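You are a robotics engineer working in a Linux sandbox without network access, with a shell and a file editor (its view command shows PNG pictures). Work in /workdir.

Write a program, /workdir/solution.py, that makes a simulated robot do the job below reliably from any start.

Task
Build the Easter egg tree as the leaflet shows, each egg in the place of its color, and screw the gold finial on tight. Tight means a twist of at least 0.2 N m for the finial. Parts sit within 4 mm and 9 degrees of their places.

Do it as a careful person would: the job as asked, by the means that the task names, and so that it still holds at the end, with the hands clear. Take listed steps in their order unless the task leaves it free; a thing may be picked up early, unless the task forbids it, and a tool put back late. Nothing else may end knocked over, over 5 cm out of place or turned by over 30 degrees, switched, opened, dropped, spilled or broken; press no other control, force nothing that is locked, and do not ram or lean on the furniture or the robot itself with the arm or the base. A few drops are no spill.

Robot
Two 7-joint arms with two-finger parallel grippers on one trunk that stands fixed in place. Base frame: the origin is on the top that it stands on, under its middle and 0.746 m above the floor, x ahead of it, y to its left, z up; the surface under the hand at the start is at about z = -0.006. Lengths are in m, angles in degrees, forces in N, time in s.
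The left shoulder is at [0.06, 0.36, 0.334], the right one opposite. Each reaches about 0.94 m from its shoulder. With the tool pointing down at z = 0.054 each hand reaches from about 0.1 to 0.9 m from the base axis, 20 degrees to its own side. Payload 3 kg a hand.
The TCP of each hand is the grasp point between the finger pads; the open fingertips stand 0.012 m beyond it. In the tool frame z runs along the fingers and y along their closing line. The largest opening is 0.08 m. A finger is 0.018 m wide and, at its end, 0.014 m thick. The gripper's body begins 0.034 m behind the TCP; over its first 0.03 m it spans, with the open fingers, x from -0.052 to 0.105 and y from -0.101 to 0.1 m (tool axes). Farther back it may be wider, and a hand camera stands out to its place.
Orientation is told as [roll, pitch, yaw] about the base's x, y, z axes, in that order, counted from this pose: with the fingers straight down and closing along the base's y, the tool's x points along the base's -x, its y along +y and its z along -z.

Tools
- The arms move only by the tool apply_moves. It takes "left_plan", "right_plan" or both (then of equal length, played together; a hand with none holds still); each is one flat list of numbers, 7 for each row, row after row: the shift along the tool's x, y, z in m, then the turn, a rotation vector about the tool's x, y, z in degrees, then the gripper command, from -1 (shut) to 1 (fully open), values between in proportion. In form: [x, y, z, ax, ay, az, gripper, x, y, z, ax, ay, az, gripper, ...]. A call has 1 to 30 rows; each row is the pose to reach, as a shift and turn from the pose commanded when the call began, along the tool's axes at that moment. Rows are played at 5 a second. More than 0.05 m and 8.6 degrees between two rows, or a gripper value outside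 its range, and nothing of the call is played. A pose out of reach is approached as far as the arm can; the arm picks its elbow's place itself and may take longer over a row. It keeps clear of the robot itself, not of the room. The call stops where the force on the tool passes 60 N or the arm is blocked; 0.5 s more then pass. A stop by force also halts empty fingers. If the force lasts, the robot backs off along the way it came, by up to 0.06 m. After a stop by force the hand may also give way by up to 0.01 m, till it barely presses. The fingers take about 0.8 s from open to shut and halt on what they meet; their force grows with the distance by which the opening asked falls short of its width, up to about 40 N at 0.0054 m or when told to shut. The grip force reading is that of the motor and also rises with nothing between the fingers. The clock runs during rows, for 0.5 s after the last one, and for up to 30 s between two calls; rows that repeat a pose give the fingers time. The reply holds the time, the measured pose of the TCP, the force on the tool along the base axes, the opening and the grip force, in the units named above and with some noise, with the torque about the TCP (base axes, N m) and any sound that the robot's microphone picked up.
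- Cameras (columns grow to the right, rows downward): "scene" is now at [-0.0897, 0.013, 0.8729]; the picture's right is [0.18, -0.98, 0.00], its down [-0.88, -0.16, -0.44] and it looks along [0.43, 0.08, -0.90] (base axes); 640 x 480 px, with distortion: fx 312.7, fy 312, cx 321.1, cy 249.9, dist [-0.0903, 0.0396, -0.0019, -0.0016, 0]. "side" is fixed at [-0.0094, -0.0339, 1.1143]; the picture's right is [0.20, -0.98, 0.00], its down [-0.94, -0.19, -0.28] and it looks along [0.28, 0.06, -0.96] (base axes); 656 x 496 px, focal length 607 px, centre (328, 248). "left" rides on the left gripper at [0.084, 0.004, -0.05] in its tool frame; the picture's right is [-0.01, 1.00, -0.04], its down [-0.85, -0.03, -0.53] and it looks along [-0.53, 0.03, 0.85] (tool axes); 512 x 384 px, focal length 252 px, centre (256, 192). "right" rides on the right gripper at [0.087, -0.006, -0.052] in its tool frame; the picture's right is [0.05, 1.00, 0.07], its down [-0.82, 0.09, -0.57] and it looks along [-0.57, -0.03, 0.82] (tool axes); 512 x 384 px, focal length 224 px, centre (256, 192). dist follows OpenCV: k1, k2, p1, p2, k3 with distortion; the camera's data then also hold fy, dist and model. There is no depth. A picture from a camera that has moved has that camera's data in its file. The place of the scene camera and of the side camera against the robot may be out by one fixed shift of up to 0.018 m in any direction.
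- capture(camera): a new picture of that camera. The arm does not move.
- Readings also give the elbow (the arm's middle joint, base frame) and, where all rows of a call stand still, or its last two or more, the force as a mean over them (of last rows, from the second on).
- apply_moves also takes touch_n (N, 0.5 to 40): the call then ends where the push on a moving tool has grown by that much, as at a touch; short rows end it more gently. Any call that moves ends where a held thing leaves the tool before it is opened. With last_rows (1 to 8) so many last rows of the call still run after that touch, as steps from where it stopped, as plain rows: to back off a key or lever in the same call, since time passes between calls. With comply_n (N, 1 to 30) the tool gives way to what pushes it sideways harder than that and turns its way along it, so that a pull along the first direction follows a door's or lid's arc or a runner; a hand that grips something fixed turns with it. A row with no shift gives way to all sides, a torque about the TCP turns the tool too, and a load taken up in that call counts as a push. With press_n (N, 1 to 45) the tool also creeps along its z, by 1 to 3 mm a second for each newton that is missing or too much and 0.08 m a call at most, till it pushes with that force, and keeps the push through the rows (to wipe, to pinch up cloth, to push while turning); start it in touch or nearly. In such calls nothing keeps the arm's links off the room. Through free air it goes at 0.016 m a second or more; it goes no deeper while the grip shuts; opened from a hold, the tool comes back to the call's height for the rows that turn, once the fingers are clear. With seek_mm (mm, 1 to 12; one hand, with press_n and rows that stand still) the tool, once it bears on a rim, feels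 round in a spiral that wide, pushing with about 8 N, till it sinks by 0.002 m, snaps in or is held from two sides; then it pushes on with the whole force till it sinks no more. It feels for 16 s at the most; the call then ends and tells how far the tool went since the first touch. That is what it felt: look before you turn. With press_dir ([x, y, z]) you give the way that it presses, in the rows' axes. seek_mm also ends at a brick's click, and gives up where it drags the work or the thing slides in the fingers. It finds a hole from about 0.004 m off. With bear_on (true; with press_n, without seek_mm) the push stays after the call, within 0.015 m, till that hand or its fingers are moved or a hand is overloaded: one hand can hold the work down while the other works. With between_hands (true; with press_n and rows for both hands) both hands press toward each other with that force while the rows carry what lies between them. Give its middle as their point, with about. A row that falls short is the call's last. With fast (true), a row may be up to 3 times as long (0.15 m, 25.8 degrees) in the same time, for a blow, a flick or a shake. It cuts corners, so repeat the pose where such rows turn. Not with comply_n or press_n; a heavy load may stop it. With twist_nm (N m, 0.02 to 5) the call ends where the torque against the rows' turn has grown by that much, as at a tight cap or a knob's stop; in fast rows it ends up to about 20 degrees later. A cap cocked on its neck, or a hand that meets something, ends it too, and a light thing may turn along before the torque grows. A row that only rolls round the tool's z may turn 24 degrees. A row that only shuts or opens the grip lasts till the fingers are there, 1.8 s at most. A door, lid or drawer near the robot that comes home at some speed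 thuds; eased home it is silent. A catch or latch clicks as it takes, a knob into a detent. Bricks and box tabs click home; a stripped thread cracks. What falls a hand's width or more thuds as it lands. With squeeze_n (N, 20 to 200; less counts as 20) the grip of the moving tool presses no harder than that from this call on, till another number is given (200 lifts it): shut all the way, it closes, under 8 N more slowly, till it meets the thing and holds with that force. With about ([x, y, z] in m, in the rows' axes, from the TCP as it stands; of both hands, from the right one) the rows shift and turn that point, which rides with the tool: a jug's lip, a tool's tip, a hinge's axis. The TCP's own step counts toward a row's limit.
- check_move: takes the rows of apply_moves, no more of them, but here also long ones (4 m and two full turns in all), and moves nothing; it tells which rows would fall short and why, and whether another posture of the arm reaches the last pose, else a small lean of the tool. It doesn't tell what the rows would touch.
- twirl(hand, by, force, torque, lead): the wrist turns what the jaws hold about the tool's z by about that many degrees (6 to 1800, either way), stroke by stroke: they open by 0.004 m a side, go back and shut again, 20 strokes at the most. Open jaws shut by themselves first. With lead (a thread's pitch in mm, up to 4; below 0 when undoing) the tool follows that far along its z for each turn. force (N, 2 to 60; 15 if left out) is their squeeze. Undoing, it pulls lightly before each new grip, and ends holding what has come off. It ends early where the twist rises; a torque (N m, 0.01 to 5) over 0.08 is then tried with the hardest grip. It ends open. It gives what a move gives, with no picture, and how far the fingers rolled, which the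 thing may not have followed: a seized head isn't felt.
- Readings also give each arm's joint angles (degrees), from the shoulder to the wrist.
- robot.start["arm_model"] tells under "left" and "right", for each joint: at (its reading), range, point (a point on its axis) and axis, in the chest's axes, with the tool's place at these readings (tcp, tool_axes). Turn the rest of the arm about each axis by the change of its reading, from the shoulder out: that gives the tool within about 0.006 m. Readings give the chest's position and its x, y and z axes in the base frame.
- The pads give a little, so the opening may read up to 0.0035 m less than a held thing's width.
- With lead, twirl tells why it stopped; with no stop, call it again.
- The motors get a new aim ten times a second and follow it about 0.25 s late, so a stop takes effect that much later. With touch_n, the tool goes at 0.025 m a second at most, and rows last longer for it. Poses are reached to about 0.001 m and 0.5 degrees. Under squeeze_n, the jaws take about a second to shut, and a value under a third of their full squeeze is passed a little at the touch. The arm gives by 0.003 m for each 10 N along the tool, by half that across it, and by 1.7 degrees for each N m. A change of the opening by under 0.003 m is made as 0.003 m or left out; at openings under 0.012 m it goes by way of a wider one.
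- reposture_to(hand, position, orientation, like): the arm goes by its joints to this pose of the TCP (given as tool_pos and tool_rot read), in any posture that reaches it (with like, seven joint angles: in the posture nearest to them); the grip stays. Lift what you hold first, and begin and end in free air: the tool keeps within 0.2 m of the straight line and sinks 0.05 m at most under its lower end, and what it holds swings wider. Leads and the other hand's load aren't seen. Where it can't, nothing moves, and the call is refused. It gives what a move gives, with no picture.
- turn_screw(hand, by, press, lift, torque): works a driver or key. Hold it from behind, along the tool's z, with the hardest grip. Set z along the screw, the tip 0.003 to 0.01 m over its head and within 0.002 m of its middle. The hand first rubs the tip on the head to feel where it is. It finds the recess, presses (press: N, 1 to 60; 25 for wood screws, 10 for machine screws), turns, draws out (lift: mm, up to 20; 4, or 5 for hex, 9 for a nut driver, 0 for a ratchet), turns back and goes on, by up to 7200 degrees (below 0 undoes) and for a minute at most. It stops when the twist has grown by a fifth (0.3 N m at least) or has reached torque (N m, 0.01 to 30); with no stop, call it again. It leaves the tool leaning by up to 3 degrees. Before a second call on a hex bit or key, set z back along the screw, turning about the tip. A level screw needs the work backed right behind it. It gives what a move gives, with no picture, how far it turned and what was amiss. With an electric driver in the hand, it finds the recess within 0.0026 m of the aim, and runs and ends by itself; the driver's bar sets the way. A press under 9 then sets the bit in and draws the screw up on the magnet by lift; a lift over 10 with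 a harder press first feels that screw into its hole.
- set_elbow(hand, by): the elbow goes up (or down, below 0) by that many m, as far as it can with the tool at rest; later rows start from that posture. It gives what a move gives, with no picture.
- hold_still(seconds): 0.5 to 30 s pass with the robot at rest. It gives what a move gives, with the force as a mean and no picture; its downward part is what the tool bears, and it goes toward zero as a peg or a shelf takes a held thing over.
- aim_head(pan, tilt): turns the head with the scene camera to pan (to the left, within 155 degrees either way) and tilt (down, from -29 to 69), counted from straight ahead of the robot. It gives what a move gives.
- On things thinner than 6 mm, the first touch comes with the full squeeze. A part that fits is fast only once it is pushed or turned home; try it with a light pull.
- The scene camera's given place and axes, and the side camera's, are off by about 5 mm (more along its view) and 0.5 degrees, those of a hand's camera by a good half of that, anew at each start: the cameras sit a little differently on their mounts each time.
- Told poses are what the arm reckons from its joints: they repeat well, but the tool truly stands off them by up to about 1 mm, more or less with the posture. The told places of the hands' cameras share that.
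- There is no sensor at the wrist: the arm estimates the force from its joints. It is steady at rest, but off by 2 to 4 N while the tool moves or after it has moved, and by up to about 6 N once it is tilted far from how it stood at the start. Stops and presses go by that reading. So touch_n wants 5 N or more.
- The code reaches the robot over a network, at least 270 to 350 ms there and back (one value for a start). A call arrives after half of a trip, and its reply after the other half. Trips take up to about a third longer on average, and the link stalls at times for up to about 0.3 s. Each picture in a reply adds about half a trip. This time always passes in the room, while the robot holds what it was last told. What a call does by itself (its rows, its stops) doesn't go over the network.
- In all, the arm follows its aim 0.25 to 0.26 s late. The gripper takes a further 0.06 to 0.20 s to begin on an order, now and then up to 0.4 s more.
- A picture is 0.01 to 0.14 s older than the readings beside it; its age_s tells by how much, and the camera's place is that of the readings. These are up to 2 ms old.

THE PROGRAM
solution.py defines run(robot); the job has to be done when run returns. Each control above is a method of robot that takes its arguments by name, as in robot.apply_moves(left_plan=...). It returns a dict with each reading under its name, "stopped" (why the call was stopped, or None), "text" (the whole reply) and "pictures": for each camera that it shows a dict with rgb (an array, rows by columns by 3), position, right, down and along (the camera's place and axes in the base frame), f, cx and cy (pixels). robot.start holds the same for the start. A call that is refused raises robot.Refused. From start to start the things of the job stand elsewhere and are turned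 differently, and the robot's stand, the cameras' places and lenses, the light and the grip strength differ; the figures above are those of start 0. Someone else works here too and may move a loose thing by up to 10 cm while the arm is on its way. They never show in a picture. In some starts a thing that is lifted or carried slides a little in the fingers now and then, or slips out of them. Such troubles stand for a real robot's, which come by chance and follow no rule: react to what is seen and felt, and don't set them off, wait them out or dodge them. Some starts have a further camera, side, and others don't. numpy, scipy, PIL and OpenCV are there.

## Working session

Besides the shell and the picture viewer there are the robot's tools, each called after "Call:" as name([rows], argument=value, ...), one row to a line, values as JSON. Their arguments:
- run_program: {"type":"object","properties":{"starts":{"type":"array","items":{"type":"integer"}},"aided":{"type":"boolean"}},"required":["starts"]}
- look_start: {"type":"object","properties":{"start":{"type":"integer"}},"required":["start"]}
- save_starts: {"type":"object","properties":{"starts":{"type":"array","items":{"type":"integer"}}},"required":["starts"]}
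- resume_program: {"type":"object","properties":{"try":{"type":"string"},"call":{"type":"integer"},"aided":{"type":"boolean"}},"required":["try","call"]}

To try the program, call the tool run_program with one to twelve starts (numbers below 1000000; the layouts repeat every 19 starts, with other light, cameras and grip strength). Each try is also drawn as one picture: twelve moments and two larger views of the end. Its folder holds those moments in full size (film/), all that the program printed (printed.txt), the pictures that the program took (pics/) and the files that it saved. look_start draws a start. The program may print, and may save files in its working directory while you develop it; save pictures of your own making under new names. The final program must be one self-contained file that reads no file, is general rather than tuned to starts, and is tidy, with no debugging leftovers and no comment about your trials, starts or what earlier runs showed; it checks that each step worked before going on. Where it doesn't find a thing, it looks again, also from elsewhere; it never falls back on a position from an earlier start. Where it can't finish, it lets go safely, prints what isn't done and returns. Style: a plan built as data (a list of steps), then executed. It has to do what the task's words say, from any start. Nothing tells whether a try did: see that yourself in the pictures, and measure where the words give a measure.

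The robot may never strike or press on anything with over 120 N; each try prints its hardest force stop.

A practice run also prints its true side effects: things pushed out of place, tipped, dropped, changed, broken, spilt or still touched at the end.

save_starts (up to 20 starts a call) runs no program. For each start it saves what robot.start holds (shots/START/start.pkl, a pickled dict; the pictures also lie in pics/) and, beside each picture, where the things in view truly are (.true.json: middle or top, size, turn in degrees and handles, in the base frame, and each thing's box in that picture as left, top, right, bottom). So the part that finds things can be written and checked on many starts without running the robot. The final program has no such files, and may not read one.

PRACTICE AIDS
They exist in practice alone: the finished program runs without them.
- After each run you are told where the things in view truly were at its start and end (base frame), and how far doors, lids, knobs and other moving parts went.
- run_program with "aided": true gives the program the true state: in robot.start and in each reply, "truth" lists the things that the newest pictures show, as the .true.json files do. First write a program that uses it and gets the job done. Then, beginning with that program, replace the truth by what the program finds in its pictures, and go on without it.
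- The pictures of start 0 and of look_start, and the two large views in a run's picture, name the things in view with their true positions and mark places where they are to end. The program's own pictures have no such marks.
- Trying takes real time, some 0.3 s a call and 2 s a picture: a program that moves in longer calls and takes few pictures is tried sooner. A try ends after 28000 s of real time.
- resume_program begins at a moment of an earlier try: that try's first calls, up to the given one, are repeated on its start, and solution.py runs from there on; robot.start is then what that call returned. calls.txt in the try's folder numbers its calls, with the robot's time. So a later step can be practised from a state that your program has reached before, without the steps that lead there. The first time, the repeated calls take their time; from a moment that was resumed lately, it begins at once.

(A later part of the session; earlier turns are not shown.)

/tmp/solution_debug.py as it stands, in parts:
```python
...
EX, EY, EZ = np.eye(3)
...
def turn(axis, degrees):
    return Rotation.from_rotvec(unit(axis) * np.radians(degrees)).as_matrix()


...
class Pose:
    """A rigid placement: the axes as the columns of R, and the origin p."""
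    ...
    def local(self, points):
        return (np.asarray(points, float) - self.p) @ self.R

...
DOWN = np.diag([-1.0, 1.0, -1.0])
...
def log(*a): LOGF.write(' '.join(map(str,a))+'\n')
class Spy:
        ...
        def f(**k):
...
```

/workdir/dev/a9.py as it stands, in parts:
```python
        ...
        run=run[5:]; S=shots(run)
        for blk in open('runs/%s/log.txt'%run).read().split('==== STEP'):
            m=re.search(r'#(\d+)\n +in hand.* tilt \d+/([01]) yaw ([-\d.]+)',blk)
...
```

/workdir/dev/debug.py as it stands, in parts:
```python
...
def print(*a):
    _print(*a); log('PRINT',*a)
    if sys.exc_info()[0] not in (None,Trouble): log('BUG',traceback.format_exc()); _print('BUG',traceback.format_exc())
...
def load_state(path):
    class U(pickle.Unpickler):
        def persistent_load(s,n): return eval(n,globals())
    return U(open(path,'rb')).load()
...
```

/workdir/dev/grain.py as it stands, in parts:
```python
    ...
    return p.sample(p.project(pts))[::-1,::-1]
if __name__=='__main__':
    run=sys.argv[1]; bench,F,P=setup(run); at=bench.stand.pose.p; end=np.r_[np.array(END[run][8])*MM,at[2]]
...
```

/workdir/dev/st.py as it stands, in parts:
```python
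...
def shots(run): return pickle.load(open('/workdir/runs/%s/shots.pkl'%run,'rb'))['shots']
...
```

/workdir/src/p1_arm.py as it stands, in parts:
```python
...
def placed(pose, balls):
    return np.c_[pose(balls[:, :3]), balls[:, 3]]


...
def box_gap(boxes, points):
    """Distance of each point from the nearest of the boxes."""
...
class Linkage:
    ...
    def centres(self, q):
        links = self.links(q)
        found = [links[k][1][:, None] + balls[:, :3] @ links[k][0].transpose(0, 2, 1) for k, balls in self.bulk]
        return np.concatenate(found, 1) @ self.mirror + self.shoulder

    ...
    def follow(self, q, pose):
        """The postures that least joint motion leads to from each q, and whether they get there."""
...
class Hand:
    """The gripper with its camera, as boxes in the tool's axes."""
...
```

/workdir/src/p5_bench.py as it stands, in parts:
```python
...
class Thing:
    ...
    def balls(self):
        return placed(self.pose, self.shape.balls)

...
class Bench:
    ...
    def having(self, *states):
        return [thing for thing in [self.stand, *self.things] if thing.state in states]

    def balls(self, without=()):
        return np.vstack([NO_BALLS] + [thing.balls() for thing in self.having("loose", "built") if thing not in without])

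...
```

```bash
cd /workdir && sed -n 1,160p src/p3_shapes.py; python -m dev.o7 0[45]
```

```text
# ---------------------------------------------------------------- the kit's shapes

def circle(count, phase=0.0):
    angles = (np.arange(count) + phase) * 2 * np.pi / count
    return np.stack([np.cos(angles), np.sin(angles), np.zeros(count)], 1)


def lathe(profile, at=(0, 0, 0), count=48):
    """Points on a round body, from (radius, height) pairs."""
    return np.vstack([circle(count) * radius + height * EZ for radius, height in profile]) + at


def rounded(profile, count=30):
    profile = np.array(profile, float)
    run = np.r_[0, np.cumsum(length(np.diff(profile, axis=0)))]
    return CubicSpline(run, profile)(np.linspace(0, run[-1], count))


OUTLINE, PALE, DARK = 0, 1, -1


def ring_mark(radius, height, normal, sense, beyond, count):
    """A circular edge on a surface with this (outward, upward) normal: rows of point, direction, normal and what lies beyond."""
    around = circle(count)
    return np.c_[around * radius + height * EZ, sense * np.cross(EZ, around), unit(around * normal[0] + normal[1] * EZ),
                 np.full(count, beyond)]


def square_mark(half, height, facing):
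    """The rim of a square hole."""
    return np.array([[*((out + along * share) * half + height * EZ), *(-facing * along), *(facing * EZ), DARK]
                     for out, along in zip(circle(4), circle(4, 1)) for share in np.linspace(-0.6, 0.6, 4)])


def ball_ring(radius, height, size, count, at=(0, 0, 0)):
    return np.c_[circle(count) * radius + height * EZ + at, np.full(count, size)]


class Shape:
    """A rigid form: convex pieces in layers from back to front, edges on its surface, and balls that fill it."""

    def __init__(self, kind, layers, marks, balls, unit_length, peg=(0, 0, 0)):
        self.kind = kind
        self.pieces = [(rank, piece * unit_length) for rank, layer in enumerate(layers) for piece in layer]
        self.marks = np.vstack([np.zeros((0, 10)), *marks]) * np.repeat([unit_length, 1], [3, 7])
        self.balls = np.vstack([NO_BALLS, *balls]) * unit_length
        self.skin = np.vstack([piece for _, piece in self.pieces])
        self.reach, self.radius, self.top = self.skin.max(0)
        self.foot = -self.skin[:, 2].min()
        self.waist = self.skin[self.skin[:, 1] > 0.99 * self.radius, 2].mean()
        self.peg = np.array(peg) * unit_length

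    def depth_below(self, R):
        """How far the shape reaches under its origin when it is turned like this."""
        return -(self.skin @ R[2]).min()

    def edges(self, picture, pose, spacing=2.5):
        """The edges in view: points on the shape, their pixels, outward normals there, and their sorts."""
        seen = picture.pose.inv @ pose
        hulls = [(rank, Hull(piece, seen, picture)) for rank, piece in self.pieces]
        hulls = [(rank, hull) for rank, hull in hulls if len(hull.corners) > 2]
        groups = [(rank, hull, *hull.spread(spacing), OUTLINE) for rank, hull in hulls]
        points, along, normals, sorts = np.split(self.marks, [3, 6, 9], axis=1)
        facing = (unit(seen.inv.p - points) * normals).sum(1) > 0.3
        step = unit(picture.project(pose(points + 1e-4 * along)) - picture.project(pose(points)))
        groups.append((0.5, None, points[facing], step[facing, ::-1] * [-1, 1], sorts[facing, 0]))
        found = []
        for rank, own, points, normals, sorts in groups:
            uv = picture.project(pose(points))
            keep = picture.sees(uv, np.abs(seen(points)[:, 2]) + 5 * MM)
            for other_rank, other in hulls:
                if other is not own and other_rank >= rank:
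                    keep &= other.outside(uv) > 1.0
            found.append(np.c_[points, uv, normals, np.full(len(uv), sorts)][keep])
        found = np.vstack(found)
        return found[:, :3], found[:, 3:5], found[:, 5:7], found[:, 7]


def squared(shape, hold):
    """A shape's pose in the tool's axes, once the fingers have pressed it straight and to their middle."""
    axis = hold.x if shape.kind == "branch" else hold.z
    turned = Pose(swing(axis, axis * (1, 0, 1))) @ hold
    return Pose(turned.R, turned.p * (1, 0, 1))


class Hull:
    """The outline of a convex piece in a picture."""

    def __init__(self, piece, seen, picture):
        local = seen(piece)
        ahead = local[:, 2] > 0.015
        uv = picture.centre + picture.f * local[ahead, :2] / local[ahead, 2:]
        order = cv2.convexHull(uv.astype(np.float32), returnPoints=False).ravel() if len(uv) > 2 else []
        self.points, self.depths, self.corners = piece[ahead][order], local[ahead, 2][order], uv[order]
        self.sides = np.roll(self.corners, -1, 0) - self.corners
        self.normals = unit(self.sides[:, ::-1] * [1, -1])

    def outside(self, uv):
        return (uv @ self.normals.T - (self.corners * self.normals).sum(1)).max(1)

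    def spread(self, spacing):
        lengths = length(self.sides)
        run = np.cumsum(lengths)
        at = np.arange(spacing / 2, run[-1], max(spacing, run[-1] / 600))
        side = np.searchsorted(run, at)
        after = (side + 1) % len(run)
        rest = (run[side] - at) / lengths[side]
        weights = np.stack([rest / self.depths[side], (1 - rest) / self.depths[after]])[..., None]
        return (weights[0] * self.points[side] + weights[1] * self.points[after]) / weights.sum(0), self.normals[side]


class Kit:
    """The parts' forms, drawn in mm, at the size that the kit is found to have."""

    MAT = (331.5, 822.4, 8)
    PEG_RADII = (126.7, 103.9, 76.55, 56.25)
    COLLAR, PITCH, POST, STUD, BAR, PEG = 48, 38, 198, 208, 10, 10
    EGG = ((10.3, -16), (13.9, -10), (15.6, -4), (15.9, 2), (15.2, 9), (12.4, 17), (8.7, 23), (3.5, 27.4), (0, 28.6))
    BEAD = ((9.3, -14), (13.5, -8), (15.3, 0), (13.5, 8), (9.3, 14))
    FINIAL = ((15, 8.3), (14, 15), (10.6, 21), (6.5, 25), (0, 28.5))

    def __init__(self, scale):
        self.scale, self.mm = scale, scale * MM
        corner = np.array(self.MAT[:2]) / 2
        sheet = [(x, y, 0) for x in np.linspace(-1, 1, 15) * corner[0] for y in np.linspace(-1, 1, 35) * corner[1]]
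        self.mat = Shape("mat", [[np.array(sheet)]], [], [], self.mm)
        self.stand = self.draw_stand()
        self.branches = [self.draw_branch(radius) for radius in self.PEG_RADII]
        egg = rounded(self.EGG)
        stripes = [ring_mark(np.interp(z, *egg.T[::-1]), z, (1, z / 35), sense, PALE, 30)
                   for z, sense in ((-1, -1), (1.8, 1), (7, -1), (9.8, 1))]
        self.egg = Shape("egg", [[lathe(egg)]], stripes + [ring_mark(3.3, -16, (0, -1), 1, DARK, 12)],
                         [[(0, 0, -1, 15.6), (0, 0, 6, 15.3), (0, 0, 16, 12.3)]], self.mm)
        self.bead = Shape("bead", [[lathe(rounded(self.BEAD))]],
                          [ring_mark(6.55, 14 * up, (0, up), -up, DARK, 24) for up in (-1, 1)], [[(0, 0, 0, 15.5)]], self.mm)
        self.finial = Shape("finial", [[lathe([(12.1, -18), (15, -14), *rounded(self.FINIAL, 18)])]],
                            [ring_mark(4.9, -18, (0, -1), 1, DARK, 14)],
                            [[(0, 0, -5, 15.5), (0, 0, 4, 15), (0, 0, 12, 14.8)]], self.mm)

    def draw_stand(self):
        section = np.array([out * 4.95 + np.cross(EZ, out) * aside for out in circle(4) for aside in (-4, 4)])
        post = [section + height * EZ for height in np.linspace(self.COLLAR, self.POST - 4, 12)]
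        layers = [[lathe([(78.1, 0), (78.1, 15.5), (70.9, 23.4)], count=96)], [lathe([(16.8, 34), (16.8, self.COLLAR)])],
                  [np.vstack(post + [0.78 * section + self.POST * EZ])],
                  [lathe([(3.85, self.POST), (3.85, self.STUD - 1.2), (2.85, self.STUD)])]]
        balls = [ball_ring(radius, height, 12, int(radius * 0.55)) for radius, height in ((67, 11), (53, 15), (38, 18), (23, 21))]
        balls += [chain((0, 0, 20), (0, 0, 33), 18), chain((0, 0, 50), (0, 0, 202), 6.6)]
        return Shape("stand", layers, [], balls, self.mm)

    def draw_branch(self, radius):
        top, ends = self.BAR / 2, [(-radius, 0, 0), (radius, 0, 0)]
        bar = np.array(list(itertools.product(np.linspace(-radius, radius, 25), (-9.1, 9.1), (-top, top))))
        discs = [lathe([(size, -top), (size, top)], at) for size, at in zip((14.1, 14.1, 16.1), [*ends, (0, 0, 0)])]
        pegs = [lathe([(3, top), (3, top + self.PEG - 1.5), (2.1, top + self.PEG)], at, 24) for at in ends]
        balls = [chain((-radius, aside, 0), (radius, aside, 0), 6, 7) for aside in (-3.7, 3.7)]
        balls += [ball_ring(size, 0, 6, 9, at) for size, at in zip((8.6, 8.6, 10), [*ends, (0, 0, 0)])]
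        balls += [chain(at + 7 * EZ, at + 12 * EZ, 3.4) for at in ends]
        holes = [square_mark(5.4, up * top, up) for up in (-1, 1)]
        return Shape("branch", [[bar, *discs], pegs], holes, balls, self.mm, peg=(radius, 0, top))
040_start62 [screw the fi 430-524: shortest -2/1mm] [set the gree 602-608: shortest +0/2mm]
040_start64 [screw the fi 388-470: long -2/0mm, short -4/1mm, shortest -5/2mm] [set the blue 498-503: long +0/2mm, short +0/2mm, shortest +0/3mm] [set the blue 503-506: longest +0/2mm, long +0/2mm, short +0/2mm, shortest +0/3mm] [set the gree 548-552: short +0/2mm] [set the gree 552-555: short +0/2mm]
040_start65 [screw the fi 415-502: shortest -2/1mm]
040_start80 [screw the fi 373-379: longest +0/2mm, long +1/2mm, short +1/3mm]
040_start81 [thread a bea 241-244: long +0/2mm] [screw the fi 406-412: long +0/2mm] [screw the fi 416-499: longest -1/2mm, long -2/2mm, short -2/2mm, shortest -3/1mm] [set the blue 520-524: long +0/2mm]
040_start83 [thread on th 268-271: short +0/2mm] [screw the fi 407-413: shortest +6/1mm] [screw the fi 418-499: long -2/0mm, short -2/2mm, shortest -2/2mm] [set the pink 548-553: short +0/2mm, shortest +0/2mm]
049_start100
049_start101 [screw the fi 506-622: short -2/2mm, shortest -4/1mm] [set the pink 678-681: longest -2/0mm, short -2/1mm, shortest -2/1mm]
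049_start102 [screw the fi 441-556: long -3/2mm, short -4/2mm, shortest -5/2mm]
049_start103 [thread a bea 381-386: shortest +0/2mm] [screw the fi 432-437: longest -1/2mm]
049_start76 [thread on th 226-234: longest -5/1mm, long -2/1mm]
049_start99 [screw the fi 502-609: longest -2/3mm, long -4/3mm, short -5/3mm, shortest -7/3mm] [set the blue 631-634: shortest +0/2mm] [set the blue 634-637: shortest +1/2mm]
050_start100 [screw the fi 401-519: shortest -2/0mm]
050_start76 [screw the fi 387-506: longest -1/2mm, short -1/2mm, shortest -3/1mm]
050_start82 [screw the fi 377-503: longest -1/2mm, long -4/2mm, short -4/2mm, shortest -6/2mm]
050_start84 [screw the fi 342-349: short +0/2mm, shortest -1/2mm]
050_start96 [screw the fi 318-324: shortest -3/1mm] [screw the fi 330-441: longest -1/2mm, short -2/1mm, shortest -2/1mm] [set the pink 489-495: longest +0/2mm, long +0/2mm, short +0/2mm, shortest +0/3mm] [set the pink 495-498: longest +0/2mm, long +0/2mm, short +0/2mm, shortest +0/3mm]
050_start97 [screw the fi 369-373: shortest -2/0mm] [screw the fi 377-520: longest -2/2mm, long -3/2mm, short -5/2mm, shortest -6/2mm]
054_start16 [screw the fi 404-522: longest -1/3mm, long -1/3mm, short -3/2mm, shortest -3/3mm]
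054_start18 [screw the fi 420-427: long -7/1mm, short -6/1mm, shortest -6/0mm] [screw the fi 457-569: longest -1/2mm, long -1/2mm, short -2/1mm, shortest -3/2mm]
```

```bash
cd /workdir && cat > dev/k2.py <<'E'
from dev.st import *
import re,ast
def P(p,r): return Pose(Rotation.from_euler('xyz',r,degrees=True).as_matrix()@DOWN.T,p)
def moves(run):
    out=[]
    for l in open('runs/%s/log.txt'%run):
        m=re.match(r'(\d+) [\d.]+ (apply|repos) ([lr]) (\[.*?\]) (\[.*?\]) F (\[.*?\]) \S+ w (\S+) (\[[-\d, ]*\])?',l)
        if m: out.append((int(m[1]),m[2],'lr'.index(m[3]),P(ast.literal_eval(m[4]),ast.literal_eval(m[5])),ast.literal_eval(m[6]),float(m[7]),m[8] and np.radians(ast.literal_eval(m[8]))))
    return out
def tree(B,S,n):
    T={}
    for s in S:
        if s['n']>n: break
        for u in s['truth'] or []:
            if 'branch' in u['name']: T[u['name']]=u
    out={}
    for name,sh in zip(("longest","long","short","shortest"),B.bench.kit.branches):
        u=T[name+' branch']
        if u['centre'][2]>0.045:
            pose=Pose(turn(EZ,u['yaw']),u['centre'])@Pose(p=-(sh.top-sh.foot)/2*EZ); out[name]=placed(pose,sh.balls)
    return out
if __name__=='__main__':
  for spec in sys.argv[1:]:
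    run,a,b=spec.split(':'); a,b=int(a),int(b)
    st=max((int(f.split('_')[-1][:-4]) for f in glob.glob('runs/%s/state_*.pkl'%run) if int(f.split('_')[-1][:-4])<=a))
    B=load_state('%s/state_%d.pkl'%(run,st)); S=shots(run); q=[None,None]
    for arm in B.arms: arm.hand=Hand(arm.told_mount,arm.side); arm.linkage.owners=np.concatenate([np.full(len(balls), link) for link, balls in arm.linkage.bulk])
    T={t.name:t.balls() for t in B.bench.having('built') if t.kind!='bead'}
    print(spec)
    for n,kind,side,pose,F,w,j in moves(run):
        arm=B.arms[side]; L=arm.linkage
        if j is not None: q[side]=j[None]
        if q[side] is None: continue
        q[side]=L.follow(q[side],pose)[0]
        if a<=n<=b:
            res=[]
            c=L.centres(q[side])[0]
            for name,bl in T.items():
                loc=pose.local(bl[:,:3])
                for k,box in enumerate(arm.hand.body):
                    g=box_gap([box],loc)-bl[:,3]; res.append((g.min(),name,'box%d'%k,loc[g.argmin()]))
                d=cdist(c,bl[:,:3])-L.radii[:,None]-bl[:,3]; i,jj=np.unravel_index(d.argmin(),d.shape); res.append((d.min(),name,'ball%d'%i,loc[jj]))
            res.sort(key=lambda r:r[0])
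            print(' ',n,kind,'lr'[side],F,' | '.join('%.0f %s %s %s'%(g*1000,nm[:9],w_,(p*1000).round().astype(int)) for g,nm,w_,p in res[:3]))
E
python -m dev.k2 054_start18:419:427 040_start83:407:413 050_start96:318:324 040_start80:373:379 050_start84:342:349 049_start76:226:234 050_start97:369:373 049_start103:432:437
```

```text
054_start18:419:427
  419 repos r [-1.0, 0.0, 0.5] 12 shortest  box0 [  16 -105 -117] | 13 long bran box0 [-38 -65 -88] | 20 long bran box2 [-46 -57 -79]
  421 apply r [-1.1, -0.6, -0.6] 21 long bran ball33 [ -48  -57 -130] | 27 long bran box2 [ -45  -60 -126] | 28 long bran box0 [ -44  -65 -125]
  422 apply r [-0.4, -0.8, 0.0] 21 long bran ball33 [ -48  -57 -129] | 27 long bran box2 [ -45  -60 -126] | 27 long bran box0 [ -44  -66 -125]
  423 apply r [-1.8, 0.0, 0.1] 15 long bran ball33 [ -37  -58 -138] | 29 long bran box0 [ -33  -66 -133] | 30 stand box0 [ -56 -126  -44]
  424 apply r [-1.6, 0.5, -0.4] 15 long bran ball33 [ -36  -59 -137] | 29 long bran box0 [ -32  -67 -133] | 29 stand box0 [ -56 -126  -44]
  425 apply r [-1.8, 0.4, -0.6] 15 long bran ball33 [ -36  -59 -137] | 29 long bran box0 [ -32  -67 -133] | 30 stand box0 [ -56 -126  -44]
  426 apply r [-1.4, -0.4, -0.2] 4 long bran box0 [-29 -66 -86] | 10 shortest  box0 [  25 -107 -115] | 19 long bran box2 [-37 -58 -77]
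040_start83:407:413
  408 apply l [1.0, 0.1, 0.6] 60 stand box0 [ 0  0 33] | 73 stand box1 [ 0  0 33] | 85 shortest  box0 [-11  53  55]
  409 apply l [0.7, 0.1, -0.2] 60 stand box0 [ 0  1 33] | 73 stand box1 [ 0  1 33] | 85 shortest  box0 [-11  54  55]
  410 apply l [-0.9, -0.1, -0.1] 60 stand box0 [ 0  0 32] | 72 stand box1 [ 0  0 32] | 84 shortest  box0 [ 11 -53  54]
  411 apply l [-1.6, 0.6, 0.5] 54 stand box0 [ 0  0 27] | 67 stand box1 [ 0  0 27] | 79 shortest  box0 [ 11 -52  48]
  412 apply l [-0.9, 1.0, 0.8] 54 stand box0 [ 0  0 27] | 67 stand box1 [ 0  0 27] | 79 shortest  box0 [ 11 -52  48]
050_start96:318:324
  319 apply l [0.5, -0.3, 0.9] 59 stand box0 [ 1 -2 31] | 72 stand box1 [ 1 -2 31] | 83 shortest  box0 [25 45 52]
  320 apply l [0.6, -0.3, 0.4] 60 stand box0 [ 1 -1 32] | 73 stand box1 [ 1 -1 32] | 84 shortest  box0 [25 45 53]
  321 apply l [0.5, -0.2, 1.0] 59 stand box0 [ 1 -2 31] | 72 stand box1 [ 1 -2 31] | 83 shortest  box0 [-22 -48  52]
  322 apply l [-1.1, -0.1, 2.2] 53 stand box0 [ 0 -2 25] | 66 stand box1 [ 0 -2 25] | 77 shortest  box0 [-23 -48  46]
  323 apply l [-3.2, 0.5, 6.3] 53 stand box0 [ 0 -1 25] | 66 stand box1 [ 0 -1 25] | 77 shortest  box0 [-23 -48  46]
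040_start80:373:379
  374 apply l [-0.6, 0.4, 0.0] 61 stand box0 [-1 -1 33] | 73 stand box1 [-1 -1 33] | 86 shortest  box0 [ 6 54 56]
  375 apply l [-0.1, 0.6, -0.3] 61 stand box0 [ 1  0 33] | 73 stand box1 [ 1  0 33] | 86 shortest  box0 [ 7 55 56]
  376 apply l [-0.5, 0.4, -0.6] 61 stand box0 [-1 -1 33] | 73 stand box1 [-1 -1 33] | 87 shortest  box0 [ 6 54 56]
  377 apply l [-0.9, 2.2, -0.4] 56 stand box0 [-1 -1 28] | 68 stand box1 [-1 -1 28] | 81 shortest  box0 [ 6 54 51]
  378 apply l [-1.0, 1.9, -0.8] 56 stand box0 [-1 -1 28] | 68 stand box1 [-1 -1 28] | 81 shortest  box0 [ 5 54 51]
050_start84:342:349
  343 apply r [1.9, 2.5, 0.9] 33 long bran box1 [-78 -48 -89] | 35 stand box0 [ -56 -116   -4] | 40 long bran box2 [-78 -48 -89]
  344 apply r [1.2, 2.6, 0.7] 32 long bran box1 [-78 -46 -89] | 34 stand box0 [ -55 -115   -5] | 40 long bran box2 [-78 -46 -89]
  345 apply r [4.9, 0.6, 1.1] 29 long bran box1 [-77 -44 -89] | 33 stand box0 [ -54 -113   -5] | 38 long bran box2 [-77 -44 -89]
  346 apply r [0.5, 1.4, 0.9] 29 long bran box1 [-77 -44 -89] | 33 stand box0 [ -54 -113   -5] | 38 long bran box2 [-77 -44 -89]
  347 apply r [2.5, 0.0, -0.4] 40 long bran box1 [-83 -45 -21] | 40 shortest  box0 [ -68 -102  -95] | 47 short bra box0 [ -14 -156  -47]
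  348 repos r [2.4, 0.7, -0.8] 138 stand box0 [-51 -12 108] | 145 stand box1 [-51 -12 108] | 155 shortest  box0 [-25  39 125]
049_start76:226:234
  227 apply r [-0.4, -0.3, -2.7] 24 longest b box0 [  26 -132  -36] | 63 long bran ball27 [ 149  -63 -134] | 68 long bran box4 [ 148  -57 -120]
  228 apply r [-0.5, -0.4, -2.1] 25 longest b box0 [  25 -133  -36] | 62 long bran ball27 [ 148  -64 -134] | 69 long bran box4 [ 146  -58 -121]
  229 apply r [0.7, -0.7, -2.6] 24 longest b box0 [  26 -133  -37] | 61 long bran ball27 [ 148  -62 -135] | 68 long bran box4 [ 147  -57 -121]
  230 apply r [0.1, -1.7, -3.6] 49 long bran box4 [151 -57 -52] | 63 longest b box0 [  29 -141   20] | 68 long bran box5 [151 -57 -52]
  231 repos r [0.6, -0.3, -0.5] 71 stand box0 [ 48 -35  39] | 93 stand box4 [ 48 -35  39] | 102 stand box1 [ 48 -35  39]
  233 repos r [0.1, 0.5, -0.6] 127 stand box0 [-50 -12  97] | 134 stand box1 [-50 -12  97] | 171 stand box2 [-50 -12  97]
050_start97:369:373
  370 apply r [-0.3, 1.3, -0.8] 59 stand box0 [ 0  0 31] | 72 stand box1 [ 0  0 31] | 85 shortest  box0 [-40 -35  53]
  371 apply r [-2.0, 1.7, -0.3] 54 stand box0 [ 1  1 26] | 67 stand box1 [ 1  1 26] | 80 shortest  box0 [-40 -33  48]
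  372 apply r [-2.2, 1.2, 0.3] 54 stand box0 [ 0  1 26] | 67 stand box1 [ 0  1 26] | 81 shortest  box0 [-40 -34  48]
049_start103:432:437
  433 apply l [-0.8, -1.5, -0.1] 61 stand box0 [ 0  1 33] | 73 stand box1 [ 0  1 33] | 89 shortest  box0 [-46  29  55]
  434 apply l [-1.5, -1.1, 0.9] 54 stand box0 [-1  1 27] | 67 stand box1 [-1  1 27] | 83 shortest  box0 [ 46 -26  49]
  435 apply l [-2.2, -1.4, 0.1] 55 stand box0 [ 0  1 27] | 68 stand box1 [ 0  1 27] | 83 shortest  box0 [-46  28  49]
  436 apply l [-1.6, -1.0, 0.5] 55 stand box0 [ 0  1 27] | 67 stand box1 [ 0  1 27] | 83 shortest  box0 [ 46 -27  49]
```

```bash
cd /workdir && cat dev/meas.py; cat dev/o5.py; cat dev/tw.sh; cat dev/exp10.py; ls runs; nproc; df -h /workdir | tail -1
```

```text
from dev.st import *
import json
def pics(run,lo,hi):
    out=[]
    for f in sorted(glob.glob('/workdir/runs/%s/pics/*.json'%run)):
        n,cam=os.path.basename(f)[:-5].split('_')
        if cam in SIDES and lo<=int(n)<hi:
            d=json.load(open(f)); d['rgb']=cv2.imread(f[:-5]+'.png')[...,::-1]; out.append(Picture(d,told_camera(d),cam))
    return out
END={ # true end places of the outer eggs (pink, blue | green, yellow) and the inner ones (blue, pink | yellow, green), and of the post
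 '051_start9':[(373,161),(392,-81),(481,47),(283,33),(377,113),(386,-33),(436,43),(328,37),(382,40)],
 '051_start10':[(435,130),(397,-101),(511,0),(322,27),(426,84),(407,-56),(467,6),(365,21),(416,14)],
 '051_start11':[(352,187),(357,-47),(450,73),(258,68),(353,141),(355,-1),(406,70),(302,71),(354,70)],
 '051_start12':[(368,140),(358,-95),(459,18),(266,26),(366,93),(361,-49),(416,20),(311,23),(363,22)],
 '051_start13':[(375,171),(399,-71),(486,60),(287,41),(381,123),(393,-23),(441,52),(333,48),(387,50)],
 '052_start14':[(386,108),(414,-132),(500,0),(302,-22),(393,61),(409,-83),(454,-5),(347,-17),(401,-11)],
 '052_start15':[(357,184),(383,-50),(466,78),(274,56),(361,138),(379,-3),(422,75),(318,62),(370,68)],
 '052_start16':[(398,102),(366,-144),(483,-36),(281,-8),(393,52),(372,-96),(436,-30),(327,-15),(382,-22)],
 '052_start17':[(412,96),(384,-147),(498,-35),(299,-14),(406,49),(392,-98),(452,-34),(344,-16),(398,-25)],
 '052_start18':[(336,158),(358,-78),(445,50),(250,29),(342,112),(352,-31),(400,45),(294,35),(347,40)]}
if __name__=='__main__':
  for run in list(END)[int(sys.argv[1]):int(sys.argv[2])]:
    d=json.load(open('/workdir/runs/%s/pics/001_scene.json'%run)); d['rgb']=cv2.imread('/workdir/runs/%s/pics/001_scene.png'%run)[...,::-1]
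    kit=Kit(0.96); mat,_=locate_mat(Picture(d,told_camera(d),'scene'),np.array(Kit.MAT[:2])*kit.mm)
    bench=Bench(kit,mat); P=pics(run,2,200)[:25]
    c,_,bench.sheet=calibrate(P,bench.sheet,bench.SHEET)
    for p in P: p.pose=p.pose.nudged(c[p.name])
    Finder(bench,NO_BALLS).measure_mat(P); yaw=heading(bench.mat.x); E=np.array(END[run],float)
    want=[E[8]+s*r*bench.kit.scale*level(yaw+a)[:2] for r,a in zip(Kit.PEG_RADII,(90,0,90,0)) for s in (1,-1)]
    off=[round(wrap(heading(E[2*k]-E[2*k+1])-yaw,90),1) for k in range(4)]
    print(run,'mat yaw %.1f'%yaw,'post moved %.1f mm'%length(E[8]-1000*bench.stand.pose.p[:2]),'branch deg',off,'worst egg %.1f mm'%length(E[:8]-want).max(),flush=True)
from dev.st import *
import re
for d in sorted(glob.glob('runs/%s*'%sys.argv[1])):
    try: S=shots(d[5:])
    except Exception as e: continue
    L=open(d+'/log.txt').read(); mat=float(re.search(r'^scale \S+ stand \[.*?\] (\S+)',L,re.M).group(1))
    out=[]; last={}
    for s in S:
        if s['truth']: last[s['tag']]=s['truth']
    for tag,T in last.items():
        if tag.startswith(('thread','screw','look')):
            y={u['name'].split()[0]:u for u in T if 'branch' in u['name'] and u['centre'][2]>0.045}
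            out.append(' '.join('%+.0f'%wrap(y[n]['yaw']-mat,90) for n in('longest','long','short','shortest') if n in y))
    print(d[5:],'%5.1f'%mat,' | '.join(out),flush=True)
#!/bin/sh
# twists per stroke
for d in runs/$1*; do python - $d <<'E'
import re,sys
L=open(sys.argv[1]+'/log.txt').read(); a=L.find('STEP screw'); b=L.find('The finial takes')
rows=[m for m in (re.match(r'(\d+) [\d.]+ apply (\w) (\[.*?\]) (\[.*?\]) F (\[.*?\]) (\S+) w (\S+)(.*)',l) for l in L[a:b].split('\n')) if m]
out=[]
for p,q in zip(rows,rows[1:]):
    if 'torque grew' in p[8]: out.append('S')
    if p[2]==q[2] and float(q[7])-float(p[7])>0.008 and eval(p[3])[2]>0.15: out.append('%.2f'%(float(p[6])-float(q[6])))
print(sys.argv[1],' '.join(out))
E
done
def polar(bench,at):
    mm=bench.kit.mm; r=np.arange(24,69,0.7); c=circle(720)
    return at+(r[:,None,None]*c+np.interp(r,(16.8,70.9),(34,23.4))[:,None,None]*EZ)*mm
def grain(bench,P,at):
    pts=polar(bench,at); tot=np.zeros(pts.shape[:2]); W=tot.copy()
    for p in P:
        uv=p.project(pts); rgb=p.sample(uv); d=length(pts-p.pose.p); steep=(p.pose.p[2]-pts[...,2])/d
        ok=p.sees(uv)&(rgb[...,2]<0.55*rgb[...,0])&(rgb[...,1]<0.72*rgb[...,0])&(steep>0.45)&(d<0.4)&(rgb[...,0]>25)
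        ok=cv2.erode(cv2.medianBlur(ok.astype(np.uint8),5),np.ones((7,11),np.uint8)).astype(np.float32)
        if ok.sum()<500: continue
        g=np.log(rgb[...,0]+rgb[...,1]+5); blur=lambda x,s:cv2.GaussianBlur(x,(0,0),s*1.6,sigmaY=s)
        h=np.clip(g-blur(g*ok,3)/(blur(ok,3)+1e-6),-0.06,0.06); w=ok*(steep*0.25/d)**2
        tot+=h*w; W+=w
    return tot/(W+0.5)
def turned(a,b):
    c=np.array([(np.roll(a,k,1)*b).sum() for k in range(-180,181)])/np.sqrt((a*a).sum()*(b*b).sum()); k=np.argmax(c[1:-1])+1
    return (k-180+0.5*(c[k+1]-c[k-1])/(2*c[k]-c[k+1]-c[k-1]))/2,c[k]
def run(robot):
    robot=SPY[0]=Spy(robot); d='/workdir/runs/%s/'%SRC; B=load_state(d+'state_%d.pkl'%STATE); bench=B.bench; P=[]
    class Rb: pass
    for s in pickle.load(open(d+'shots.pkl','rb'))['shots'][1:46]:
        rb=B.eyes.robot=Rb(); rb.capture=lambda camera:{'pictures':{camera:s['data']}}; a=B.arms[SIDES.index(s['cam'])]; a.width=s['width']; P.append(B.eyes.capture(a))
    ref=grain(bench,P,bench.stand.pose.p); del P
    for o in [B,B.eyes,*B.arms]: o.robot=robot
    r=robot.hold_still(seconds=0.5)
    for a in B.arms: a.read(r); a.aim=a.tool; a.grip=0; a.parked=False
    H,T=sorted(B.arms,key=lambda a:a.tool.p[2]); br=[t for t in bench.having('built') if t.kind=='branch']
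    before=[wrap(heading(t.pose.x)-heading(bench.mat.x),90) for t in br]; p0=bench.stand.pose.p
    st=[s for s in B.plan if s.action is Builder.screw_on][0]; f=st.parts[0]; f.pose,f.state=B.place(st),'built'
    S=Screwing(T,T.tool.p); S.turned=0
    experiment(S,T,H)
    T.open_to(0.042); T.move(T.aim.shifted(0.06*EZ)); H.open_to(0.032); H.move(H.aim.shifted(0.002*EZ+0.055*unit(-H.aim.z*(1,1,0.02))))
    T.staying=True; H.park(); T.staying=False
    P=B.measure_tree()+B.eyes.round_tree(T,0.03,0.26,55,(45,-45,100))
    a,c=turned(ref,grain(bench,P,bench.stand.pose.p)); a3=turned(ref,grain(bench,P[:3],bench.stand.pose.p))
    after=[wrap(heading(t.pose.x)-heading(bench.mat.x),90) for t in br]
    print('turned',round(S.turned),'stand %.1f (%.2f)'%(a,c),np.round(a3,2),'branches moved',np.round(np.subtract(after,before),1),'rel',np.round(np.subtract(after,before)-a,1),_f(bench.stand.pose.p-p0))
def spin(S,T,degrees,rate,twist):
    start,before=T.aim,T.q[6]; shares=np.linspace(0,1,int(np.ceil(degrees/rate))+1)[1:]
    stop=T.play([start.turned_about(S.centre,turn(start.z,k*degrees)).shifted(k*degrees*S.LEAD*start.z) for k in shares],twist_nm=twist)
    got=-T.sign*np.degrees(T.q[6]-before) if stop else degrees; S.turned+=got; return got
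def none(S,T,H): pass
def medium(S,T,H,rate=8,twist=0.75):
    for k in range(3):
        got=spin(S,T,T.roll_room(1),rate,twist); tw=S.release(); print('stroke',round(got),'twist %.2f'%tw)
        if tw>0.7: break
        S.grip_again(1,120)
040_start62
040_start64
040_start65
040_start80
040_start81
040_start83
049_start100
049_start101
049_start102
049_start103
049_start76
049_start99
050_start100
050_start76
050_start82
050_start84
050_start96
050_start97
051_start10
051_start11
051_start12
051_start13
051_start9
052_start14
052_start15
052_start16
052_start17
052_start18
054_start16
054_start18
055_start18
2
/dev/vda        252G  5.1G   77G   7% /
```

```bash
cd /workdir && cat src/p6_eyes.py; sed -n 1,169p src/p2_picture.py
```

```text
# ---------------------------------------------------------------- looking

def cheapest(options, *judges, near_enough=0.6):
    """The best (cost, result) among (cost, details...) options. Each judge in turn gives a further (cost, result) or None."""
    queue = sorted((cost, k, 0, None) for k, (cost, *_) in enumerate(options))
    while queue and np.isfinite(queue[0][0]):
        cost, k, stage, result = heapq.heappop(queue)
        if stage == len(judges):
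            return cost + near_enough, result
        verdict = judges[stage](*options[k][1:])
        if verdict:
            heapq.heappush(queue, (cost + verdict[0] - near_enough * (stage + 1 == len(judges)), k, stage + 1, verdict[1]))
    return None


class Eyes:
    """Brings the cameras to where they see what is needed."""

    SIGHT = unit((0, -0.17, 1))
    SHEET_VIEWS = (  # the point on the sheet, distance, yaw, slope, roll
        ((-0.06, 0.17), 0.24, -35, 42, 0), ((0, 0.16), 0.34, 0, 50, -65), ((0.1, 0.08), 0.19, 10, 50, 0),
        ((0.04, 0.19), 0.2, 35, 35, 0), ((0, 0.16), 0.3, 0, 50, 65))
    SWEEP = ((-0.24, 0.1), (-0.16, 0.27), (-0.12, 0.42), (0.12, 0.42), (0.16, 0.27), (0.08, 0.12))  # on one side of the mat
    OUTSKIRTS = ((-0.35, 0.15), (-0.28, 0.54), (0, 0.54), (0.3, 0.5), (0.32, 0.28))

    def __init__(self, robot, arms):
        self.robot, self.arms = robot, arms
        self.bench = self.finder = None
        self.whites = {}

    def capture(self, arm):
        data = self.robot.capture(camera=arm.side)["pictures"][arm.side]
        tool = told_camera(data) @ arm.told_mount.inv
        picture = Picture(data, tool @ arm.mount, arm.side)
        picture.white = self.whites.get(arm.side, picture.white)
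        arm.tool = tool
        for box in Hand.fingers(arm.width) + arm.hand.body[:1]:
            picture.cover(tool(box.corners))
        return picture

    def aiming(self, arm, point, distance, yaw, slope, roll=0.0):
        """The tool's pose from which its camera has a point well in view."""
        sight = arm.mount.R @ self.SIGHT
        R = tool_axes(yaw, slope - np.degrees(np.arcsin(sight[2]))) @ turn(sight, roll)
        return Pose(R, point - R @ (arm.mount.p + distance * sight))

    def view_from(self, point, options):
        """Goes to the best of these (cost, arm, pose) vantages. Gives a list with the picture from there, or an empty one."""
        obstacles = self.bench.obstacles()

        def judge(arm, pose):
            if arm.hand_gaps(*stacked([pose]), obstacles, arm.width, arm.load).min() < 0.015:
                return None
            eye = pose(arm.mount.p)
            line = np.linspace(eye, point + 0.04 * unit(eye - point), 12)
            hidden = (obstacles + arm.robot_obstacles()).gap(line).min() < 0.008
            found = arm.posture_for([pose], obstacles)
            return found and (found[0] + 3 * hidden, (arm, pose, found[1]))

        for _ in range(3):
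            best = cheapest(options, judge)
            if best is None:
                break
            arm, pose, q = best[1]
            try:
                arm.travel(q)
                return [self.capture(arm)]
            except Trouble as trouble:
                print("Looking from elsewhere:", trouble)
                options = [option for option in options if option[1] is not arm or option[2].angle_to(pose) > 25]
        return []

    def look_at(self, point, distance, slope=65, yaw=None, arms=None):
        """A picture of a point, about so far off and so steeply down, and along yaw if that is given."""
        options = []
        for arm in arms or self.arms:
            aside = 0.8 * max(0.0, -arm.sign * point[1] / 0.2) + 0.3 * arm.parked
            for turned, steeper, farther in itertools.product(range(-180, 180, 20), (0, -15, 15, 30), (0, 0.06, 0.14)):
                cost = aside + abs(steeper) / 25 + farther * 12 + (abs(turned) / 400 if yaw is None else abs(turned) / 20)
                options.append((cost, arm, self.aiming(arm, point, distance + farther, (yaw or 0) + turned, slope + steeper)))
        return self.view_from(point, options)

    def find_mat(self):
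        kit = Kit(0.96)
        for pan, tilt in (None, None), (0, 62), (15, 55), (-15, 55):
            if pan is not None:
                self.robot.aim_head(pan=pan, tilt=tilt)
            data = self.robot.capture(camera="scene")["pictures"]["scene"]
            mat, contrast = locate_mat(Picture(data, told_camera(data), "scene"), np.array(Kit.MAT[:2]) * kit.mm)
            if contrast > 0.05:
                self.bench = Bench(kit, mat)
                self.finder = Finder(self.bench, swollen(fixed_parts(self.arms), -0.01))
                for arm in self.arms:
                    arm.surroundings = self.bench.obstacles
                return
        raise Trouble("the mat is not in sight")

    def sheet_pictures(self, arm):
        sheet, pictures = self.bench.sheet, []
        for at, distance, yaw, slope, roll in self.SHEET_VIEWS:
            point, facing = sheet((*at, 0)), heading(-sheet.z)
            options = [(4 * (1 - share) + steeper / 20 + farther * 15, arm,
                        self.aiming(arm, point, distance + farther, facing + share * yaw, slope + steeper, share * roll))
                       for share in (1, 0.8, 0.6) for steeper in (0, 8, 16) for farther in (0, 0.04, 0.08)]
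            pictures += self.view_from(point, options)
        return pictures

    def sweep(self, arm, spots, distance=0.3):
        points = self.bench.mat([(x, arm.sign * y, 0) for x, y in spots])
        return [picture for point in points for picture in self.look_at(point, distance, 70, arms=[arm])]

    def round_tree(self, arm, height, distance, slope, yaws):
        point, ahead = self.bench.stand.pose(height * EZ), heading(self.bench.mat.x)
        return [picture for yaw in yaws for picture in self.look_at(point, distance, slope, ahead - arm.sign * yaw, [arm])]

    def survey(self):
        """Looks over the bench, learns how the hand cameras sit, and measures the kit. Gives the pictures."""
        self.find_mat()
        bench, pictures = self.bench, []
        for distance in 0.3, 0.24:
            for arm in self.arms[::-1]:
                pictures += self.sweep(arm, self.SWEEP, distance) + self.sheet_pictures(arm)
                pictures += self.round_tree(arm, 0.16, 0.16, 45, (20, 70))
            corrections, doubts, bench.sheet = calibrate(pictures, bench.sheet, bench.SHEET)
            if max(doubts.values()) < 0.3 * MM:
                break
        else:
            raise Trouble("the hand cameras do not see enough of the leaflet")
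        paper = lattice(bench.sheet, (-0.17, 0.02), (0.17, 0.28), 6 * MM)
        for arm in self.arms:
            own = [picture for picture in pictures if picture.name == arm.side]
            arm.mount, self.whites[arm.side] = arm.mount.nudged(corrections[arm.side]), paper_white(own, paper)
            for picture in own:
                picture.pose, picture.white = picture.pose.nudged(corrections[arm.side]), self.whites[arm.side]
        if not self.finder.measure_mat(pictures):
            pictures += [picture for arm in self.arms for picture in self.sweep(arm, self.SWEEP, 0.22)]
            if not self.finder.measure_mat(pictures):
                raise Trouble("the stand is not found on the mat")
        return pictures

    def read_leaflet(self, pictures):
        for yaw in 0, 30, -30, None:
            layout = self.finder.read_leaflet(pictures)
            if layout:
                self.bench.surveyed = True
                return layout
            if yaw is not None:
                pictures = self.look_at(self.bench.sheet((0.1, 0.05, 0)), 0.2, 55, heading(-self.bench.sheet.z) + yaw)
        raise Trouble("the leaflet cannot be read")

    def further_looks(self):
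        """Lists of new pictures: of where lost things were last seen or glimpsed, and of ever more of the bench."""
        sweeps = [lambda arm: self.sweep(arm, self.SWEEP, 0.25), lambda arm: self.sweep(arm, self.OUTSKIRTS),
                  lambda arm: self.round_tree(arm, 0.02, 0.28, 40, (0, 50, 100))]
        sweeps, visited = list(itertools.product(sweeps, sorted(self.arms, key=lambda arm: arm.parked))), []
        while True:
            hints = [np.r_[thing.pose.p[:2], self.bench.mat.p[2]] for thing in self.bench.having("lost") if thing.pose]
            hints = [hint for hint in hints if all(length(hint - other) > 0.02 for other in visited)]
            if hints and len(visited) < 8:
                visited.append(hints[0])
                for yaws in (-40, 40), (-120, 120):
                    yield [picture for yaw in yaws for picture in self.look_at(hints[0], 0.26, 70, yaw)]
            elif sweeps:
                sweep, arm = sweeps.pop(0)
                yield sweep(arm)
            else:
                return

    def search(self):
        """Looks on till all lost things are found. What stays unseen is given up."""
        pictures = []
        if self.bench.having("lost"):
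            for more in self.further_looks():
                pictures += more
                if pictures and self.finder.find_lost(pictures, (16, 28, 42)):
                    return
        for thing in self.bench.having("lost"):
            print(f"A {thing.name} is nowhere to be seen.")
            thing.state = "gone"

# ---------------------------------------------------------------- pictures

class Picture:
    """A picture as from a pinhole camera, with that camera's place."""

    FAR = 9.0

    def __init__(self, data, pose, name):
        self.pose, self.name, self.f = pose, name, data["f"]
        self.centre = np.array([data["cx"], data["cy"]]) - 0.5
        self.rgb = np.asarray(data["rgb"], np.float32)
        if np.any(data.get("dist", 0)):
            lens, pinhole = (np.array([[self.f, 0, self.centre[0]], [0, fy, self.centre[1]], [0, 0, 1]])
                             for fy in (data["fy"], self.f))
            self.rgb = cv2.undistort(self.rgb, lens, np.array(data["dist"]), None, pinhole)
        self.white = np.full(3, 255, np.float32)
        self.depths = np.zeros(self.rgb.shape[:2], np.float32)  # how far each pixel has a free view
        self.depths[3:-3, 3:-3] = self.FAR

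    def project(self, points):
        local = self.pose.local(points)
        return self.centre + self.f * local[..., :2] / np.maximum(local[..., 2:], 1e-4)

    def cover(self, corners):
        """Marks what lies behind a convex body as not seen."""
        if len(corners):
            hull = cv2.convexHull(np.clip(self.project(corners), -9999, 9999).round().astype(np.int32))
            inside = cv2.polylines(cv2.fillConvexPoly(np.zeros(self.depths.shape, np.uint8), hull, 1), [hull], True, 1, 5) > 0
            self.depths[inside] = np.minimum(self.depths[inside], self.pose.local(corners)[:, 2].min())

    def sample(self, uv):
        return resample(self.rgb, uv, cv2.INTER_LINEAR, cv2.BORDER_REPLICATE)

    def sees(self, uv, depth=FAR):
        return resample(self.depths, uv, cv2.INTER_NEAREST, cv2.BORDER_CONSTANT) >= depth


def resample(image, uv, kind, border):
    count = uv.size // 2
    grid = np.zeros((count // 64 + 1, 64, 2), np.float32)
    grid.reshape(-1, 2)[:count] = np.clip(uv, -9999, 9999).reshape(-1, 2)
    found = cv2.remap(image, grid, None, kind, borderMode=border).reshape(len(grid) * 64, -1)
    return found[:count].reshape(uv.shape[:-1] + image.shape[2:])


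def lattice(pose, low, high, cell):
    """Points in a pose's x-y plane; the first index runs along x."""
    x, y = np.meshgrid(np.arange(low[0], high[0], cell), np.arange(low[1], high[1], cell), indexing="ij")
    return pose(np.stack([x, y, np.zeros_like(x)], -1))


def blend(pictures, points):
    """The median colour of each point over the pictures, white being 1, and how many of them see it."""
    layers = []
    for picture in pictures:
        uv = picture.project(points)
        layers.append(np.where(picture.sees(uv)[..., None], picture.sample(uv) / picture.white, 9).astype(np.float32))
    layers = np.sort(layers, axis=0)
    count = (layers[..., :1] < 9).sum(0, keepdims=True)
    middle = sum(np.take_along_axis(layers, np.maximum(k, 0) // 2, 0)[0] for k in (count - 1, count)) / 2
    return middle * (count[0] > 0), count[0, ..., 0]


def paper_white(pictures, points):
    """The colour that the pictures give to the paper at these points."""
    colours, count = blend(pictures, points)
    colours = colours[(count > 0) & (colours.max(-1) < 0.96) & (colours.min(-1) > 0.2)]
    if len(colours) < 20:
        return pictures[0].white
    return pictures[0].white * np.median(colours / colours.mean(1, keepdims=True), axis=0)


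def edge_grain(picture):
    """The direction of the edge at each pixel, as the cosine and sine of twice its angle; zero where there is none."""
    rgb = cv2.GaussianBlur(picture.rgb / picture.white, (0, 0), 0.7)
    across, down = (cv2.Sobel(rgb, -1, *order) / 8 for order in ((1, 0), (0, 1)))
    xx, yy, xy = (across ** 2).sum(-1), (down ** 2).sum(-1), (across * down).sum(-1)
    full = xx + yy + (0.06 * (0.15 + rgb.mean(-1))) ** 2
    grain = cv2.GaussianBlur(np.dstack([xx - yy, 2 * xy]) / full[..., None], (0, 0), 0.8)
    return grain * (picture.depths == picture.FAR)[..., None]


def roundness(pictures, centres, radius):
    """How well the pictures bear out a ball at each of these points."""
    total, weight = np.zeros(centres.shape[:-1]), np.full(centres.shape[:-1], 0.5)
    for picture in pictures:
        grain, uv, local = edge_grain(picture), picture.project(centres), picture.pose.local(centres)
        seen = picture.sees(uv) & (length(local) < 0.55)
        uv, depth, distance = uv[seen], local[seen][:, 2:], length(local[seen])
        outward = unit(uv - picture.centre)
        stretch = outward * (distance[:, None] / depth - 1)
        votes = [resample(grain, uv + picture.f * radius / depth * ((x, y) + stretch * (outward @ (x, y))[:, None]),
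                          cv2.INTER_LINEAR, cv2.BORDER_CONSTANT) @ (x * x - y * y, 2 * x * y) for x, y, _ in circle(16)]
        steepness = (picture.pose.p[2] - centres[seen][:, 2]) / distance
        trust = np.minimum(1, (0.33 / distance) ** 2) * np.clip(2 * steepness - 0.6, 0, 1)
        total[seen] += trust * np.mean(votes, axis=0)
        weight[seen] += trust
    return total / weight


def locate_mat(picture, size):
    """The place of the blue mat in a picture from far above, and its contrast against the table."""
    cell, band, best = 4 * MM, 8, (-1, None)
    for yaw in np.arange(-30, 30.1, 1.0):
        points = lattice(Pose(turn(EZ, yaw)), (0, -0.8), (0.85, 0.8), cell)
        red, _, blue = np.moveaxis(picture.sample(picture.project(points)), -1, 0)
        blueness = np.clip((blue - red) / (blue + red + 20), -0.15, 0.15)
        for scale in (0.94, 0.97, 1.0, 1.03, 1.06):
            inner = np.round(size[::-1] * scale / cell / 2).astype(int) * 2 + 1
            sizes = [inner + extra for extra in (-2 * band, 0, 2 * band)]
            sums = [cv2.boxFilter(blueness, -1, tuple(s.tolist()), normalize=False) for s in sizes]
            areas = np.diff([s.prod() for s in sizes])
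            contrast = (sums[1] - sums[0]) / areas[0] - (sums[2] - sums[1]) / areas[1]
            at = np.unravel_index(np.argmax(contrast), contrast.shape)
            if contrast[at] > best[0]:
                best = contrast[at], Pose(turn(EZ, yaw), points[at])
    return best[::-1]


def track_print(pictures, sheet, size):
    """Finds the same printed details in several pictures of a sheet: (picture, detail, line of sight) rows."""
    points = lattice(sheet, (-size[0] / 2, 0), (size[0] / 2, size[1]), MM)
    sift, features = cv2.SIFT_create(900), []
    for picture in pictures:
        uv = picture.project(points)
        flat = picture.sample(uv).mean(-1)
        flat = np.clip(flat * 200 / (cv2.blur(flat, (61, 61)) + 1), 0, 255).astype(np.uint8)
        spots, looks = sift.detectAndCompute(flat, picture.sees(uv).astype(np.uint8))
        features.append((np.array([spot.pt for spot in spots]).reshape(-1, 2), looks))
    main = int(np.argmax([len(places) for places, _ in features]))
    rows = []
    for k, (places, looks) in enumerate(features):
        pairs = cv2.BFMatcher().knnMatch(looks, features[main][1], k=2) if len(places) > 20 else []
        pairs = np.array([(a.queryIdx, a.trainIdx) for a, b in pairs if a.distance < 0.8 * b.distance])
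        if len(pairs) < 20:
            continue
        agree = cv2.findHomography(places[pairs[:, 0]], features[main][0][pairs[:, 1]], cv2.RANSAC, 1.2)[1].ravel() > 0
        if agree.sum() >= 20:
            found = places[pairs[agree, 0], ::-1] * MM - [size[0] / 2, 0]
            sights = pictures[k].pose.local(sheet(np.c_[found, np.zeros(len(found))]))
            rows.append(np.c_[np.full(len(found), k), pairs[agree, 1], sights])
    return np.vstack([np.zeros((0, 5)), *rows])


def calibrate(pictures, sheet, size):
    """How the hand cameras truly sit, from pictures of a flat printed sheet.

    Gives each camera's correction, the doubt that is left in it, and the sheet's true plane."""
    rows = track_print(pictures, sheet, size)
    view, detail = rows[:, :2].astype(int).T
    count = np.bincount(detail)

    def unpack(x):
        return dict(zip(SIDES, x[:12].reshape(2, 6))), sheet.nudged([0, 0, *x[12:], 0])

    def scatter(x):
        corrections, plane = unpack(x)
        R, p = stacked([plane.inv @ picture.pose.nudged(corrections[picture.name]) for picture in pictures])
        sights = np.einsum("nij,nj->ni", R[view], rows[:, 2:])
        hits = p[view, :2] - sights[:, :2] * (p[view, 2:] / sights[:, 2:])
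        misses = [(hit - np.bincount(detail, hit)[detail] / count[detail]) / hit.std() for hit in hits.T]
        return np.r_[np.concatenate(misses) / 0.004, x / np.repeat([0.006, 0.012, 0.006, 0.012, 0.2], 3)]

    solved = least_squares(scatter, np.zeros(15), loss="soft_l1", x_scale=MM)
    doubts = np.sqrt(np.diag(np.linalg.inv(solved.jac.T @ solved.jac)))
    corrections, plane = unpack(solved.x)
    return corrections, {side: doubt[:3].max() for side, doubt in unpack(doubts)[0].items()}, plane
```

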